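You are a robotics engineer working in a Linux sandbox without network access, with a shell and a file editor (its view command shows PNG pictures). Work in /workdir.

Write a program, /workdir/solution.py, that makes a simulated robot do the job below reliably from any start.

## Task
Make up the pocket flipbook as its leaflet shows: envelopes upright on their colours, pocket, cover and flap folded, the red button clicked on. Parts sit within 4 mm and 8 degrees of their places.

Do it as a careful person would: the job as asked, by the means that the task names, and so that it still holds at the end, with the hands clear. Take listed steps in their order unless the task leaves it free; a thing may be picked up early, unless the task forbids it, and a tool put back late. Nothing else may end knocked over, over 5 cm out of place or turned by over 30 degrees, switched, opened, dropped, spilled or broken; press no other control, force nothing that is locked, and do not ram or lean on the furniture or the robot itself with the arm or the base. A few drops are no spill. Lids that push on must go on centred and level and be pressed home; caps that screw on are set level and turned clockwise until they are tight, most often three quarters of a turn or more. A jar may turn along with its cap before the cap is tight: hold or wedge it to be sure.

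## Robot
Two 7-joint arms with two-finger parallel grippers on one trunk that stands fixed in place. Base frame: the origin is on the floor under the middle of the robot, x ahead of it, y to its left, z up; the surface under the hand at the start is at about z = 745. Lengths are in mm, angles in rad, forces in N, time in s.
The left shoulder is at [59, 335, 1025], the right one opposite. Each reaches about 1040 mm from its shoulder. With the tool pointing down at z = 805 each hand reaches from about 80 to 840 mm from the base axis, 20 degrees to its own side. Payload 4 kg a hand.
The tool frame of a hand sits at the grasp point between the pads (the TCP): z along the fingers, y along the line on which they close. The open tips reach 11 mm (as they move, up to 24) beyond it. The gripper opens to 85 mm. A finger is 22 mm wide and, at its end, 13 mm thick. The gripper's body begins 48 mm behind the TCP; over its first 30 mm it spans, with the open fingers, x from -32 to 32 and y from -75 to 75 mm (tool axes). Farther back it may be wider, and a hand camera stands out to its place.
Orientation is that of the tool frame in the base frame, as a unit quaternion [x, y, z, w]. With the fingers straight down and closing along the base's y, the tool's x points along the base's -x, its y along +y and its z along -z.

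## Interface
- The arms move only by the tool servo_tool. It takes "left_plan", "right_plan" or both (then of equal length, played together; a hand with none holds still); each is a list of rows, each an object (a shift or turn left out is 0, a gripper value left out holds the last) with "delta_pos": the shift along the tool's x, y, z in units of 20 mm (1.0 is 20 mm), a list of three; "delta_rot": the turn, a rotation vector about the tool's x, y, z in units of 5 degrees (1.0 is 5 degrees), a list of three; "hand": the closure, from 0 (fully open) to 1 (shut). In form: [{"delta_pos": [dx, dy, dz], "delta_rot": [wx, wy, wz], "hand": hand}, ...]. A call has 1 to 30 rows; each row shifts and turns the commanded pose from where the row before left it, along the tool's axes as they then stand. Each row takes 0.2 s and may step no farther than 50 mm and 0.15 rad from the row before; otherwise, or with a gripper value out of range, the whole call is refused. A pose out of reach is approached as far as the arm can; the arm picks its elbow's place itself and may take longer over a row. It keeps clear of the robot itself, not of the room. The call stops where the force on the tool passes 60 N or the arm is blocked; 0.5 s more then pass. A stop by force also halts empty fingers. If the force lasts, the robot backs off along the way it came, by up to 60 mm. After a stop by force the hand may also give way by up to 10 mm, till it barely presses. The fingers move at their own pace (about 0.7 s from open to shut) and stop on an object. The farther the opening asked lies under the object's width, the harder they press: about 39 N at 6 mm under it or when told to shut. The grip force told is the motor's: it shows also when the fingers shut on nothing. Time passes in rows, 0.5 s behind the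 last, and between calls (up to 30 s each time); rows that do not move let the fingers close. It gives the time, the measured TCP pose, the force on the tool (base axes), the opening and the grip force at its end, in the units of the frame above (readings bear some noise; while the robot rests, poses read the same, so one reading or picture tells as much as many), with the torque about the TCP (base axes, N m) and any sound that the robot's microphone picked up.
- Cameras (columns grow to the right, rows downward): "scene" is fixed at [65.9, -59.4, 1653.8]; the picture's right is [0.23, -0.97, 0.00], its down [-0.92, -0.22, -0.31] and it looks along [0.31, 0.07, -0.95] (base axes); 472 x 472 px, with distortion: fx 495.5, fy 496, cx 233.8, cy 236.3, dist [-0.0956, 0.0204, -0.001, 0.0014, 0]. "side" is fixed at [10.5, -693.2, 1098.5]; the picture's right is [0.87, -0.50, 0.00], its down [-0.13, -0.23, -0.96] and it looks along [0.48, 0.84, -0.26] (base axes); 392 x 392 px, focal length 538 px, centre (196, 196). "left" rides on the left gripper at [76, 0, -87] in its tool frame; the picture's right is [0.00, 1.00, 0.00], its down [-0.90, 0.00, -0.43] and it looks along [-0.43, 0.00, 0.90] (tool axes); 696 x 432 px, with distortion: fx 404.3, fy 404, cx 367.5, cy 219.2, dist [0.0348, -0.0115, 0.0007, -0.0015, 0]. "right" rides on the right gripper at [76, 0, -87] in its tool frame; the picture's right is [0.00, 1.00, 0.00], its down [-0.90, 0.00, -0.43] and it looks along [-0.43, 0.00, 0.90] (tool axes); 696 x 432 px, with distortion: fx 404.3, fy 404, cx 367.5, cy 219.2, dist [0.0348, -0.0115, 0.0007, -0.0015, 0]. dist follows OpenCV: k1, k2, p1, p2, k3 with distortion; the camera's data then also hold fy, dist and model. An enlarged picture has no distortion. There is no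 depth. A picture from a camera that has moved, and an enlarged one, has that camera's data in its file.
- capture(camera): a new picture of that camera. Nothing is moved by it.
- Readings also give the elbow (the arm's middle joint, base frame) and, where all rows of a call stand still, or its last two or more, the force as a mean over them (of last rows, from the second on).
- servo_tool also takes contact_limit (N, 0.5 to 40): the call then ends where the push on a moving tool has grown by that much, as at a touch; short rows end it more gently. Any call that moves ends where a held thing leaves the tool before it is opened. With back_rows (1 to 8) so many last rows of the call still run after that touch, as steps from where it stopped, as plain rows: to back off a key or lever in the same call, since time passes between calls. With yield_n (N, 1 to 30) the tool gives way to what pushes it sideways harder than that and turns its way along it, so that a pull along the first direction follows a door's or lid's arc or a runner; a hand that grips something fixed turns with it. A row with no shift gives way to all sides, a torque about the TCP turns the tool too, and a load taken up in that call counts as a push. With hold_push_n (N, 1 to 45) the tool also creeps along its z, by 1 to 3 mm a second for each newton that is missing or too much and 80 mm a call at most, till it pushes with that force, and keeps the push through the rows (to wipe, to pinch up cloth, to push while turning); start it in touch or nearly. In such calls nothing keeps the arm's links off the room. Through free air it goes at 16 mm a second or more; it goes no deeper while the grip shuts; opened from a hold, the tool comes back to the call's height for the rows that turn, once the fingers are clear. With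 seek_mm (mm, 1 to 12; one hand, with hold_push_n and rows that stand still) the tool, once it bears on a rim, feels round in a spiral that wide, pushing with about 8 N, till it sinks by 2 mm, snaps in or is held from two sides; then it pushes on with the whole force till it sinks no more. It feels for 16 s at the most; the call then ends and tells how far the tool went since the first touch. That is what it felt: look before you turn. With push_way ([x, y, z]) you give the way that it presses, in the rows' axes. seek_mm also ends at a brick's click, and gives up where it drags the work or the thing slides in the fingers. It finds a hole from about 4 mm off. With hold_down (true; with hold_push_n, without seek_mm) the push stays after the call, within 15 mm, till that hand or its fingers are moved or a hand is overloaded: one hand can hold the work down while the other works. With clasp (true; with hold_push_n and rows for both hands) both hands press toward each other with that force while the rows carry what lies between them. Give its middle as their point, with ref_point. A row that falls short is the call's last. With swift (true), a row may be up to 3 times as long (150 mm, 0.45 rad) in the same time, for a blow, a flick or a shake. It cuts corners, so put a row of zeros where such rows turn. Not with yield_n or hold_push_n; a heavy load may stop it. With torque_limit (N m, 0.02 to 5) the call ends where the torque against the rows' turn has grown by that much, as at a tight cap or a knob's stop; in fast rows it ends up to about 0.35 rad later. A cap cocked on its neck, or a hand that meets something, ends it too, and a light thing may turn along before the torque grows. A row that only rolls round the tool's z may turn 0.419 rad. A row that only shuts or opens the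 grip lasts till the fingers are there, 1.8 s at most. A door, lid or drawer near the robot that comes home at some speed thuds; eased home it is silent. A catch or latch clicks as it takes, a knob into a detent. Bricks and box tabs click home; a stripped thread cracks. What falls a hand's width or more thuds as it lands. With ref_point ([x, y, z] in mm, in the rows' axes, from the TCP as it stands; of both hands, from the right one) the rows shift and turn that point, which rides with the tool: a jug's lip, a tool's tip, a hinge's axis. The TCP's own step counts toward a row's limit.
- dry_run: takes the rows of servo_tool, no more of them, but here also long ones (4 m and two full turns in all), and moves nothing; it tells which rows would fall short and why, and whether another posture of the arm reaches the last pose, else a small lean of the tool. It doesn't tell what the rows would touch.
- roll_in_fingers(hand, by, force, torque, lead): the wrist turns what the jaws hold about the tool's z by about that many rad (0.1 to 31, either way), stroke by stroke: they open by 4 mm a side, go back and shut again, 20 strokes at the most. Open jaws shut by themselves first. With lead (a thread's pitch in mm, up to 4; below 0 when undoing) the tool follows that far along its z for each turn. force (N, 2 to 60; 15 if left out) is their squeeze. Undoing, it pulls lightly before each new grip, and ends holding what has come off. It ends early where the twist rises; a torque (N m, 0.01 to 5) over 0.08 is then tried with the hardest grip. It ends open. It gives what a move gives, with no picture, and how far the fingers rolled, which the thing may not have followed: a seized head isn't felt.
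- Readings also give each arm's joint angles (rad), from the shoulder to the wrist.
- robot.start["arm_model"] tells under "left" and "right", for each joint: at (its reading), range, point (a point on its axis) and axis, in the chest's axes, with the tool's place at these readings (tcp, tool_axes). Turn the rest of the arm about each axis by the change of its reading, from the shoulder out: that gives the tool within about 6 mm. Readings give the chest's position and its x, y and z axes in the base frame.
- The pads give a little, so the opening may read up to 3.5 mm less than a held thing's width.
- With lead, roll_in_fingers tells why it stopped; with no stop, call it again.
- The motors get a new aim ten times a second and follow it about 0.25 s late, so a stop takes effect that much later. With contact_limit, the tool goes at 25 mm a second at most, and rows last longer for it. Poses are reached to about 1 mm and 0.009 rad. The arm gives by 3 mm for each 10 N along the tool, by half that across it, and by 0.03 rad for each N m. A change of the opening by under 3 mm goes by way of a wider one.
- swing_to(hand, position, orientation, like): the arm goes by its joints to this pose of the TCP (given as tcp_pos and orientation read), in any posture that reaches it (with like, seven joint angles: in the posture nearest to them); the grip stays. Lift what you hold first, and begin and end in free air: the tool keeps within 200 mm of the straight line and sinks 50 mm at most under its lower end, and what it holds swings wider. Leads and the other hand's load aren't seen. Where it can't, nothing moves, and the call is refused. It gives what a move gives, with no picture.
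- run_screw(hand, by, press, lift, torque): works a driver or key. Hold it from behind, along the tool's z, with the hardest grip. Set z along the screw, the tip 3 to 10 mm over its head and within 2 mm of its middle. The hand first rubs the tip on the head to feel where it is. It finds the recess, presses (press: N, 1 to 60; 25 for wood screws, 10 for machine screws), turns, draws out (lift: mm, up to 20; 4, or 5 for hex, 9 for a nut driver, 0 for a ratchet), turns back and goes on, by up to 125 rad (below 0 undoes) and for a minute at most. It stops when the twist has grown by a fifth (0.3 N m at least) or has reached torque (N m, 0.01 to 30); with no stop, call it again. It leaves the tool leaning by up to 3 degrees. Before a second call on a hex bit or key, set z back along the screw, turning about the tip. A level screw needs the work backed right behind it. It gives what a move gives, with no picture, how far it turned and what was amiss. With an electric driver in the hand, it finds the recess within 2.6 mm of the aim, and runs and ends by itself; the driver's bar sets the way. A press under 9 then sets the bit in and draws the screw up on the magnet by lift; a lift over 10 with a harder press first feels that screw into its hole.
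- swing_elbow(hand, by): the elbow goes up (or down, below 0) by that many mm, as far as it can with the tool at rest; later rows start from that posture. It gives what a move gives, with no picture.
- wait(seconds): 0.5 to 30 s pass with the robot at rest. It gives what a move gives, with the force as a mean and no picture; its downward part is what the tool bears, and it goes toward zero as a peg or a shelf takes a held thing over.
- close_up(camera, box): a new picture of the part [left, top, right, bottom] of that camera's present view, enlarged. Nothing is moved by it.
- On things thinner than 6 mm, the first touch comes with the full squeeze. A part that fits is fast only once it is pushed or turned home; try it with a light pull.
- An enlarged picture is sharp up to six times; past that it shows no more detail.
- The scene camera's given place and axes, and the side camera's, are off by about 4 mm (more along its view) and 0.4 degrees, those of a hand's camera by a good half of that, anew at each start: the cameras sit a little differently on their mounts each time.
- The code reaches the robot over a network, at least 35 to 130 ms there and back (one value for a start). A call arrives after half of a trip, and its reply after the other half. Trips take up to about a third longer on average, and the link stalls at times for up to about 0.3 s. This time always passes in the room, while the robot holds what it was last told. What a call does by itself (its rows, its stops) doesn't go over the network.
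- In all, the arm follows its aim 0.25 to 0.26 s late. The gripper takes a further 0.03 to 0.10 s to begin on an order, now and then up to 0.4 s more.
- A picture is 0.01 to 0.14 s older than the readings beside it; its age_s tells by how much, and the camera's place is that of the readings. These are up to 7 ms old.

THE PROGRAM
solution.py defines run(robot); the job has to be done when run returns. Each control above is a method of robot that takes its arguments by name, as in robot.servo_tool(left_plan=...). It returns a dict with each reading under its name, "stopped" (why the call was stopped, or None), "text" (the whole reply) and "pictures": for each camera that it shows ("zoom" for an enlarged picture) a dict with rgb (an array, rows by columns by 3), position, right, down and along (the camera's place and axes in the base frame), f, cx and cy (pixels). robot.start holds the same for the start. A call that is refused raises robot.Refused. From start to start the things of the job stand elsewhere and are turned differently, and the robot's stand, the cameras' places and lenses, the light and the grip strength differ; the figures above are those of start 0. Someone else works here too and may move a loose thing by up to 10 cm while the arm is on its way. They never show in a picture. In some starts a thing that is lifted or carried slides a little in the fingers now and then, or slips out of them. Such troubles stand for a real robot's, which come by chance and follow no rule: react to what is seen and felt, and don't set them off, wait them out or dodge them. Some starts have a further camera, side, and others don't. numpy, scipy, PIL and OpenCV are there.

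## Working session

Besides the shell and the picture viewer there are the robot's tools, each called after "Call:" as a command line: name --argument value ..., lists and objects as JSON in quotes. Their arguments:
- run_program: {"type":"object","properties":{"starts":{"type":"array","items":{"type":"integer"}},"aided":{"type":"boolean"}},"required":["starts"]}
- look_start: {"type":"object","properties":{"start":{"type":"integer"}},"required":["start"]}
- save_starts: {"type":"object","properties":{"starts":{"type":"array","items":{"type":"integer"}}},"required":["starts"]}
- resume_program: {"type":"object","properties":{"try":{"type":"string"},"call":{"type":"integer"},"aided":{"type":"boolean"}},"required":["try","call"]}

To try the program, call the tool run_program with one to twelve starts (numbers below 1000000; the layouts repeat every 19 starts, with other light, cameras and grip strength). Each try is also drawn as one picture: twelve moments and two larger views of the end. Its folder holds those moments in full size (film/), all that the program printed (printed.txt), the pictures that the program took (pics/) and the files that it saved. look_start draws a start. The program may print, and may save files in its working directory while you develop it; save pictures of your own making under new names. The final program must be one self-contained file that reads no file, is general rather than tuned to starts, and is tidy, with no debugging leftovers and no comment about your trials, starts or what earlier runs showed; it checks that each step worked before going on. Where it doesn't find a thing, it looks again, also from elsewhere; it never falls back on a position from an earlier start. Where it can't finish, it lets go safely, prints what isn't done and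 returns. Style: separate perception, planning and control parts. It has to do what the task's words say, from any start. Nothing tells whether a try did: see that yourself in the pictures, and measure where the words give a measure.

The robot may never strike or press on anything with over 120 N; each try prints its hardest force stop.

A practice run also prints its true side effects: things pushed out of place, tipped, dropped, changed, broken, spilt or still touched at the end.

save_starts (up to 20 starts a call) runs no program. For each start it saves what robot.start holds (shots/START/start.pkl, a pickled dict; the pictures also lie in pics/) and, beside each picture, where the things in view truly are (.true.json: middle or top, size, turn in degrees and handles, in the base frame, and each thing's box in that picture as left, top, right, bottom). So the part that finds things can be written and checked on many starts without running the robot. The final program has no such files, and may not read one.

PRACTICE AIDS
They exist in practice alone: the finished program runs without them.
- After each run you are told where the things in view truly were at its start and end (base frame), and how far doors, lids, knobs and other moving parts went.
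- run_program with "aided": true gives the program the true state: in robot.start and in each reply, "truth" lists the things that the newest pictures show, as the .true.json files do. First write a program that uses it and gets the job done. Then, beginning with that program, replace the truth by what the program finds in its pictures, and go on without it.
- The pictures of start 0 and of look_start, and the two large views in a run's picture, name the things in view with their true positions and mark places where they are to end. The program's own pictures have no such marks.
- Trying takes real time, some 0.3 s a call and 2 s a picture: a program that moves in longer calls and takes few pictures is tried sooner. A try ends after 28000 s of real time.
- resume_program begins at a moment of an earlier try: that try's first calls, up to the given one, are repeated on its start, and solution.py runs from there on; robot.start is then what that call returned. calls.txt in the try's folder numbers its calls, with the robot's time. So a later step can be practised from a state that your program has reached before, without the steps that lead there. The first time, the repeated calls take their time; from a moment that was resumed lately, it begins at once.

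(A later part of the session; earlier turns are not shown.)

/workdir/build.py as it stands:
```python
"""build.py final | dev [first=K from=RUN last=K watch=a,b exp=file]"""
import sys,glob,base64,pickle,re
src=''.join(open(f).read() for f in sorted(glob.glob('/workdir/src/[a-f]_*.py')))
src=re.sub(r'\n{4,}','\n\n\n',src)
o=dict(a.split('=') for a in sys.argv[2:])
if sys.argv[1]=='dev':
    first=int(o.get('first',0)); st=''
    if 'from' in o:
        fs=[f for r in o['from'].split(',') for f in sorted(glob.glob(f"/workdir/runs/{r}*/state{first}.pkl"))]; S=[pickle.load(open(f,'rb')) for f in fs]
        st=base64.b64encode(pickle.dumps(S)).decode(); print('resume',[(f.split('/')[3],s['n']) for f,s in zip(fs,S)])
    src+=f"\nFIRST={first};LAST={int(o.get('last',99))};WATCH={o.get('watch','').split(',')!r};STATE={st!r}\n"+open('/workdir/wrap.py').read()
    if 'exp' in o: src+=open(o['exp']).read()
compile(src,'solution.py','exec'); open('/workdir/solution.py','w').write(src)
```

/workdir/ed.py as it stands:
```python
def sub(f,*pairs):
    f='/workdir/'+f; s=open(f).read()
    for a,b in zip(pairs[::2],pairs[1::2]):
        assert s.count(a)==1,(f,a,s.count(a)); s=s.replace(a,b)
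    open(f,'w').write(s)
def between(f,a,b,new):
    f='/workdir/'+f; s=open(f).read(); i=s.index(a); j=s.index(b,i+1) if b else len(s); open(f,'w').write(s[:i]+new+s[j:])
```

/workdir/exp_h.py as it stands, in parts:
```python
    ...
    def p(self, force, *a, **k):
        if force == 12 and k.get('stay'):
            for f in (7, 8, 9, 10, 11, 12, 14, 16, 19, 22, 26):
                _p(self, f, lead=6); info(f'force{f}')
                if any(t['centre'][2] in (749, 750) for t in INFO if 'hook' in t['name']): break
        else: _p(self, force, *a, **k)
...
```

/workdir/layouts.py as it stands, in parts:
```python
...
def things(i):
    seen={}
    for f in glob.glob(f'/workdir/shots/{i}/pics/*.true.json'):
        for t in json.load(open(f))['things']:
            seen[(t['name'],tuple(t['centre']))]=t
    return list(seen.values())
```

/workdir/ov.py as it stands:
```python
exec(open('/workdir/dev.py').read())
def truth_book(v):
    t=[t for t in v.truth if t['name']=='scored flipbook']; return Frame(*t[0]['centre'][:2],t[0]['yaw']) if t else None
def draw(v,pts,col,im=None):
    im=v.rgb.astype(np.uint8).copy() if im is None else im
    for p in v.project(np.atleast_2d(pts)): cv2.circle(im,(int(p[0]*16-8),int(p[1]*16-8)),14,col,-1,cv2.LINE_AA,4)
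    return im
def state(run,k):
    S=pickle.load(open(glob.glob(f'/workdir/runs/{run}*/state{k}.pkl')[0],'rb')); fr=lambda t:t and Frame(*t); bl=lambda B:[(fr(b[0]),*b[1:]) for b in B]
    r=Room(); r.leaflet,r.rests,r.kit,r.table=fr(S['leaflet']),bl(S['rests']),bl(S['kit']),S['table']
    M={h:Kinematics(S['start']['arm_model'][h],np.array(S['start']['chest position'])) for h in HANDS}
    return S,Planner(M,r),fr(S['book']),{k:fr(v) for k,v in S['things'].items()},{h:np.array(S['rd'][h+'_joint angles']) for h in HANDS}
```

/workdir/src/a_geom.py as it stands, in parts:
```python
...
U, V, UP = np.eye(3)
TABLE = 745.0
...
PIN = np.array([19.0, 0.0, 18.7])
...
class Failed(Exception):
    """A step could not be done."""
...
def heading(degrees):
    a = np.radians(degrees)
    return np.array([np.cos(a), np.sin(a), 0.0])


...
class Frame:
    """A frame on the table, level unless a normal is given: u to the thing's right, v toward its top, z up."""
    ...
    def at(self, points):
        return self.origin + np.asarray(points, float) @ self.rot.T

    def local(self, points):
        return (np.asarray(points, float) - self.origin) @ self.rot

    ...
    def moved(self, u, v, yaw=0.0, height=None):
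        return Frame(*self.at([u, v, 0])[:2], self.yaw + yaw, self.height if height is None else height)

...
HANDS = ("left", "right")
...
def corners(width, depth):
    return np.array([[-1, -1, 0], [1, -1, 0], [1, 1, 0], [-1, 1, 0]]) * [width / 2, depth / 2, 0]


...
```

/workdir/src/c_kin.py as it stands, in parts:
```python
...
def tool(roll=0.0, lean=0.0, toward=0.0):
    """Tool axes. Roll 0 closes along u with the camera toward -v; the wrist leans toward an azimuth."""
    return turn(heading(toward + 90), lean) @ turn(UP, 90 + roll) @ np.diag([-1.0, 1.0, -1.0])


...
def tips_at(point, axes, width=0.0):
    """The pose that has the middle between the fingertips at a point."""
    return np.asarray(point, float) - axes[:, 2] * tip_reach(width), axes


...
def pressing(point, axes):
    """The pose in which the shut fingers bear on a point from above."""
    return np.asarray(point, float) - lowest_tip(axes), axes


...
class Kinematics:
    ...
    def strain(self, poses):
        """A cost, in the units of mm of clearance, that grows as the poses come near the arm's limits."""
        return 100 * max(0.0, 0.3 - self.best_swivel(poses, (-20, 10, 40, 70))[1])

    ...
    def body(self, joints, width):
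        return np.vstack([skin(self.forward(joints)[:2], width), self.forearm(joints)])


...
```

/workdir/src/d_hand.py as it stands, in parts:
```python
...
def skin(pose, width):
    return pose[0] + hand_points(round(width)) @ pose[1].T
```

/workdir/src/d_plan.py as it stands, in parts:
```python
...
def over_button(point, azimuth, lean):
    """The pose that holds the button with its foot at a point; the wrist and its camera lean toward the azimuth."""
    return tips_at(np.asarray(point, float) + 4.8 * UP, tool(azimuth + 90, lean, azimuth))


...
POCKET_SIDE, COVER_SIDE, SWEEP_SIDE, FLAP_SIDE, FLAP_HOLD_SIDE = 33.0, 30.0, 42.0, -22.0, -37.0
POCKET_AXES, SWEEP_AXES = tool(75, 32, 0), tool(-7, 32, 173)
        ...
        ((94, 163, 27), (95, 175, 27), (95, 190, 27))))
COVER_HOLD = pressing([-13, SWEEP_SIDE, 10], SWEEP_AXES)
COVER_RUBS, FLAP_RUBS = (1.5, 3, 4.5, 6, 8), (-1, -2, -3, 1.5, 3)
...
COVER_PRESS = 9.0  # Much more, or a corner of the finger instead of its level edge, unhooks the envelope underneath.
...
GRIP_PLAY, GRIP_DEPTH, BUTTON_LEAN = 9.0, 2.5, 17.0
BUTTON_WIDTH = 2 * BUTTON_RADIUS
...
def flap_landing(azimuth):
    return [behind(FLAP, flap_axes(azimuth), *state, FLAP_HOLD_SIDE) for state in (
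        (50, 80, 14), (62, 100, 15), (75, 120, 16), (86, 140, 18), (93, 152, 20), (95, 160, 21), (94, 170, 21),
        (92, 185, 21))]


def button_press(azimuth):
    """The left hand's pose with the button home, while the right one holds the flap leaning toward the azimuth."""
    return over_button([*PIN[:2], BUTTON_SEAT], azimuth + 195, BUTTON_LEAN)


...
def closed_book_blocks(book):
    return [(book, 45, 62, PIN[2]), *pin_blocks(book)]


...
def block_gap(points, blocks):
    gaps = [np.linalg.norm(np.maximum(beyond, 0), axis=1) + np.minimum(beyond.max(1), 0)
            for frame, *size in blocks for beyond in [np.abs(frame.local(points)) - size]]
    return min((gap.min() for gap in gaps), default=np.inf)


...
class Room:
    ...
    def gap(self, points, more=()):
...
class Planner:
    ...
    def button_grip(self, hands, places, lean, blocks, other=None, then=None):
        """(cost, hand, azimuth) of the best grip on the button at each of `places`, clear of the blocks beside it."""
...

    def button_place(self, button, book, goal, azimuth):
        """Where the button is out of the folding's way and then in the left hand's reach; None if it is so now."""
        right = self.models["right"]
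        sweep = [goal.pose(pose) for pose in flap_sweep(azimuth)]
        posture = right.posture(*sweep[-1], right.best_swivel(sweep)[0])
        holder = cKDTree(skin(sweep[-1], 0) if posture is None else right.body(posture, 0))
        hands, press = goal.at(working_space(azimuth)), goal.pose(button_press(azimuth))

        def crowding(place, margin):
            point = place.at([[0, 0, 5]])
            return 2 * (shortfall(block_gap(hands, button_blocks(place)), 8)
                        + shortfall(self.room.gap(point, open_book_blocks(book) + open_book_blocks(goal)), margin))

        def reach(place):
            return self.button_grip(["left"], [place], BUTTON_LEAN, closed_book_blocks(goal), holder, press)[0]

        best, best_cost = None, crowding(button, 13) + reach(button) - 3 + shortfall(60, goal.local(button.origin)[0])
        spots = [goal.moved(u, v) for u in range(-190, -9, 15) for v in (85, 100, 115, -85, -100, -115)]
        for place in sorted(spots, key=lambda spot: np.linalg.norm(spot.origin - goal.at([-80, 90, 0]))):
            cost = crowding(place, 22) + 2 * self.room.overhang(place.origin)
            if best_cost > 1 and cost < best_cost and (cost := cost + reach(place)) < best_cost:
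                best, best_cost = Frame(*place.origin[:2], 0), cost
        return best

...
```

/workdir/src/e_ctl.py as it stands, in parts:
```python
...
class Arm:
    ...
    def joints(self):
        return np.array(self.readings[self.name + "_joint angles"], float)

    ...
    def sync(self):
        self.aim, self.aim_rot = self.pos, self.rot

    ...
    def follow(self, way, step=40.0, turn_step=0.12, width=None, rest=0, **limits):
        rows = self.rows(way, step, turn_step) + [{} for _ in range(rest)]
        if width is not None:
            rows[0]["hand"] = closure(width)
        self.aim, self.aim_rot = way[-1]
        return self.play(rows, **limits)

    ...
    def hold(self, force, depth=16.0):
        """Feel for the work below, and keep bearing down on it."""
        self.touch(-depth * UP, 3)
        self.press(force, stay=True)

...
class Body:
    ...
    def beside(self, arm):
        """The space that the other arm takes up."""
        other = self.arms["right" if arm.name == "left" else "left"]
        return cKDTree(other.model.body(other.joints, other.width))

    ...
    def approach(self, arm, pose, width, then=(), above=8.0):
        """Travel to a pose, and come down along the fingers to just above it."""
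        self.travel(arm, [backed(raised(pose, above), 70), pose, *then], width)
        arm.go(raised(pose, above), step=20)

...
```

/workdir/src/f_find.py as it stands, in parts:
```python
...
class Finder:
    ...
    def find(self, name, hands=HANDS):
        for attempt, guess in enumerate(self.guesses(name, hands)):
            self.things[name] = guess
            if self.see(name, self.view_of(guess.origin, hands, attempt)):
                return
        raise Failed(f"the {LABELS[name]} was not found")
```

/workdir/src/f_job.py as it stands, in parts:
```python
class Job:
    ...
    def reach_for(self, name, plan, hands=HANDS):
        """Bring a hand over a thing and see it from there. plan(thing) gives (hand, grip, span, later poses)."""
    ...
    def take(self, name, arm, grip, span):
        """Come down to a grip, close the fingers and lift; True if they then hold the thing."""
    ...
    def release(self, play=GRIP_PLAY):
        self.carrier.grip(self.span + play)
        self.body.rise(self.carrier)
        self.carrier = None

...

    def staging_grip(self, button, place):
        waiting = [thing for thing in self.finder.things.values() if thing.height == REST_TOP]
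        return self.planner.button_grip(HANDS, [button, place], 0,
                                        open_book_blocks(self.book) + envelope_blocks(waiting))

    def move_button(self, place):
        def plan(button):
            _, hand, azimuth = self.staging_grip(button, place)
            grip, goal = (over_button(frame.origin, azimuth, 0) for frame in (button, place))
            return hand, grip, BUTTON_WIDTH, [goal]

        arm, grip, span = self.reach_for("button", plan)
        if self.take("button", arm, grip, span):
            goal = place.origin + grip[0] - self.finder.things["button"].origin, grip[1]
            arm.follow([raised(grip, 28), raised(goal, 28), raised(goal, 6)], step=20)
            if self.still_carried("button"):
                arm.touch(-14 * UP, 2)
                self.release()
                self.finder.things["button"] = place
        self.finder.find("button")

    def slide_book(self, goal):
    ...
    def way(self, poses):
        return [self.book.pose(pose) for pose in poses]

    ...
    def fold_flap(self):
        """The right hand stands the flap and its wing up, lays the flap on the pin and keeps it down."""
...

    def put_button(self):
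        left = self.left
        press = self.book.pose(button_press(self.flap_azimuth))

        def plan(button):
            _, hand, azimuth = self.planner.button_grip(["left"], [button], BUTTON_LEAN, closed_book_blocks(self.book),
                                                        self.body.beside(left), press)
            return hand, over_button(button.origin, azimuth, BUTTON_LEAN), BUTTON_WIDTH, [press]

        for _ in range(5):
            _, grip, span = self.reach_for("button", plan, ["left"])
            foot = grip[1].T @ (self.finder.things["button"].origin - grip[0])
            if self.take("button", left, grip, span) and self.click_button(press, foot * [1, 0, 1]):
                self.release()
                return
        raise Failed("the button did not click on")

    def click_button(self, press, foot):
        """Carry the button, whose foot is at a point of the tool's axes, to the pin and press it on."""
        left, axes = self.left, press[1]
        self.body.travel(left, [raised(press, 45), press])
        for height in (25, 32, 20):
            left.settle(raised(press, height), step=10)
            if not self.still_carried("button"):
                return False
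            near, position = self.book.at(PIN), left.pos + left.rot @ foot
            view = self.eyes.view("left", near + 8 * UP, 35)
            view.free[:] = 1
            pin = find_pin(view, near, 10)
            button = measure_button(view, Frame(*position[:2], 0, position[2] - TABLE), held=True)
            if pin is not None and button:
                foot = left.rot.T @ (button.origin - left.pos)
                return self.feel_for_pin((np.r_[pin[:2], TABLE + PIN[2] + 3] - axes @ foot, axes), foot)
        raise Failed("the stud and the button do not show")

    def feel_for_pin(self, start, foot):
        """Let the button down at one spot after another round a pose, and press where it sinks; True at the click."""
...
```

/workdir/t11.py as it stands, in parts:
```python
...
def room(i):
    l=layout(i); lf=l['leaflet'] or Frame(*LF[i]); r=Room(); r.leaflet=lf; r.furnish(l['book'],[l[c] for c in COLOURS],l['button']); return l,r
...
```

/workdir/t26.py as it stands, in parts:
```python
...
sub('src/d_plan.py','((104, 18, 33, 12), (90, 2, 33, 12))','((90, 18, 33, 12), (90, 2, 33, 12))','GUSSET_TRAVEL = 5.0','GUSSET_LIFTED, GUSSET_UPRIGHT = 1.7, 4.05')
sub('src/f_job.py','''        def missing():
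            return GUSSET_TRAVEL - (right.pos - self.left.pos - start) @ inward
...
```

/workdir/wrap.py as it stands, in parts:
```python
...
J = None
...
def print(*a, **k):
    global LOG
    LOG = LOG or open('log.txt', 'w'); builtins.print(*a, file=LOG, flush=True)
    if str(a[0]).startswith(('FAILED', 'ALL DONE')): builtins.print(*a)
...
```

```bash
cd /workdir && sed -n '/^_sw=/,$p' exp_rec.py > exp_sw.py && cp exp_sw.py exp_n.py && cat >> exp_n.py <<'E'
def experiment(J):
    for a in J.body.arms.values(): a.sync()
    J.finder.book = Frame(382, -53, -87)
    print('right', J.right.joints.round(2).tolist(), 'left', J.left.joints.round(2).tolist())
    try: J.put_button()
    except Failed as e: print('FAILED', e)
E
python build.py dev first=9 from=099_start204 exp=exp_n.py
```

```text
resume [('099_start204', 264)]
```

Call:
resume_program --try "098_start204" --call 260 --aided true

```text
start 204: the program ran to its end; ended at 518 s after 11 calls; force stops 0; side effects: folio flap is still touched; picture: runs/100_start204/film.png
truly, at the start (base frame, mm): scored flipbook middle [382.0, -55.0, 755.0], turned -86.0 degrees; hook-backed envelope middle [420.0, 162.0, 759.0], turned -96.0 degrees; hook-backed envelope middle [269.0, -161.0, 759.0], turned -114.0 degrees; hook-backed envelope middle [347.0, -196.0, 759.0], turned -114.0 degrees; hook-backed envelope middle [335.0, 170.0, 759.0], turned -96.0 degrees; closure button middle [237.0, 56.0, 751.0], turned -135.0 degrees; tall fir half middle [531.0, 310.0, 797.0], turned -90.0 degrees; window wall middle [469.0, 330.0, 780.0], turned -90.0 degrees; gable wall middle [531.0, 394.0, 806.0], turned -90.0 degrees; snowy roof middle [372.0, 298.0, 775.0], turned -90.0 degrees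; envelope rest middle [377.0, 166.0, 751.0], turned -6.0 degrees; scored flipbook closure flap middle [387.0, -125.0, 752.0], turned to 22.0 degrees (shut 90.0, open 0.0); short fir half middle [469.0, 414.0, 785.0], turned -90.0 degrees; pocket flipbook leaflet middle [661.0, -1.0, 878.0], turned -102.0 degrees; envelope rest middle [308.0, -179.0, 751.0], turned -24.0 degrees; scored flipbook wing middle [386.0, -103.0, 746.0], turned to -0.0 degrees (shut 90.0, open 0.0)
truly, at the end (base frame, mm): scored flipbook middle [386.0, -50.0, 755.0], turned -87.0 degrees; hook-backed envelope middle [416.0, -46.0, 753.0], turned 93.0 degrees; hook-backed envelope middle [354.0, -48.0, 752.0], turned 93.0 degrees; hook-backed envelope middle [417.0, -48.0, 748.0], turned -88.0 degrees; hook-backed envelope middle [355.0, -52.0, 748.0], turned -87.0 degrees; closure button middle [232.0, 1.0, 751.0], turned -118.0 degrees; scored flipbook pocket middle [342.0, -64.0, 750.0], turned to 85.2 degrees (shut 90.0, open 0.0); scored flipbook gusset middle [326.0, -53.0, 748.0], turned to 94.5 degrees (shut 90.0, open 0.0); scored flipbook closure flap middle [387.0, -75.0, 756.0], turned to 89.8 degrees (shut 90.0, open 0.0); scored flipbook wing middle [388.0, -93.0, 751.0], turned to 91.3 degrees (shut 90.0, open 0.0); scored flipbook cover middle [385.0, -47.0, 755.0], turned to 98.2 degrees (shut 90.0, open 0.0); scored flipbook spine middle [383.0, -6.0, 750.0], turned to 82.1 degrees (shut 90.0, open 0.0); envelope rest middle [308.0, -179.0, 751.0], turned -24.0 degrees; envelope rest middle [377.0, 166.0, 751.0], turned -6.0 degrees; pocket flipbook leaflet middle [661.0, -1.0, 878.0], turned -102.0 degrees; snowy roof middle [372.0, 298.0, 775.0], turned -90.0 degrees
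truly, parts that move: scored flipbook closure flap turns from 90 (shut) to 0 (open) degrees: 22 at the start, -0.3 to 90.1 on the way, 89.8 at the end; scored flipbook wing turns from 90 (shut) to 0 (open) degrees: -0 at the start, -1.7 to 107.6 on the way, 91.3 at the end; scored flipbook spine turns from 90 (shut) to 0 (open) degrees: -0 at the start, -3.2 to 99.9 on the way, 82.1 at the end; scored flipbook cover turns from 90 (shut) to 0 (open) degrees: 6.9 at the start, 2.9 to 99 on the way, 98.2 at the end; scored flipbook gusset turns from 90 (shut) to 0 (open) degrees: -0 at the start, -0 to 97.9 on the way, 94.5 at the end; scored flipbook pocket turns from 90 (shut) to 0 (open) degrees: 20 at the start, 13.5 to 93.2 on the way, 85.2 at the end
FAILED the left arm found no free way
```

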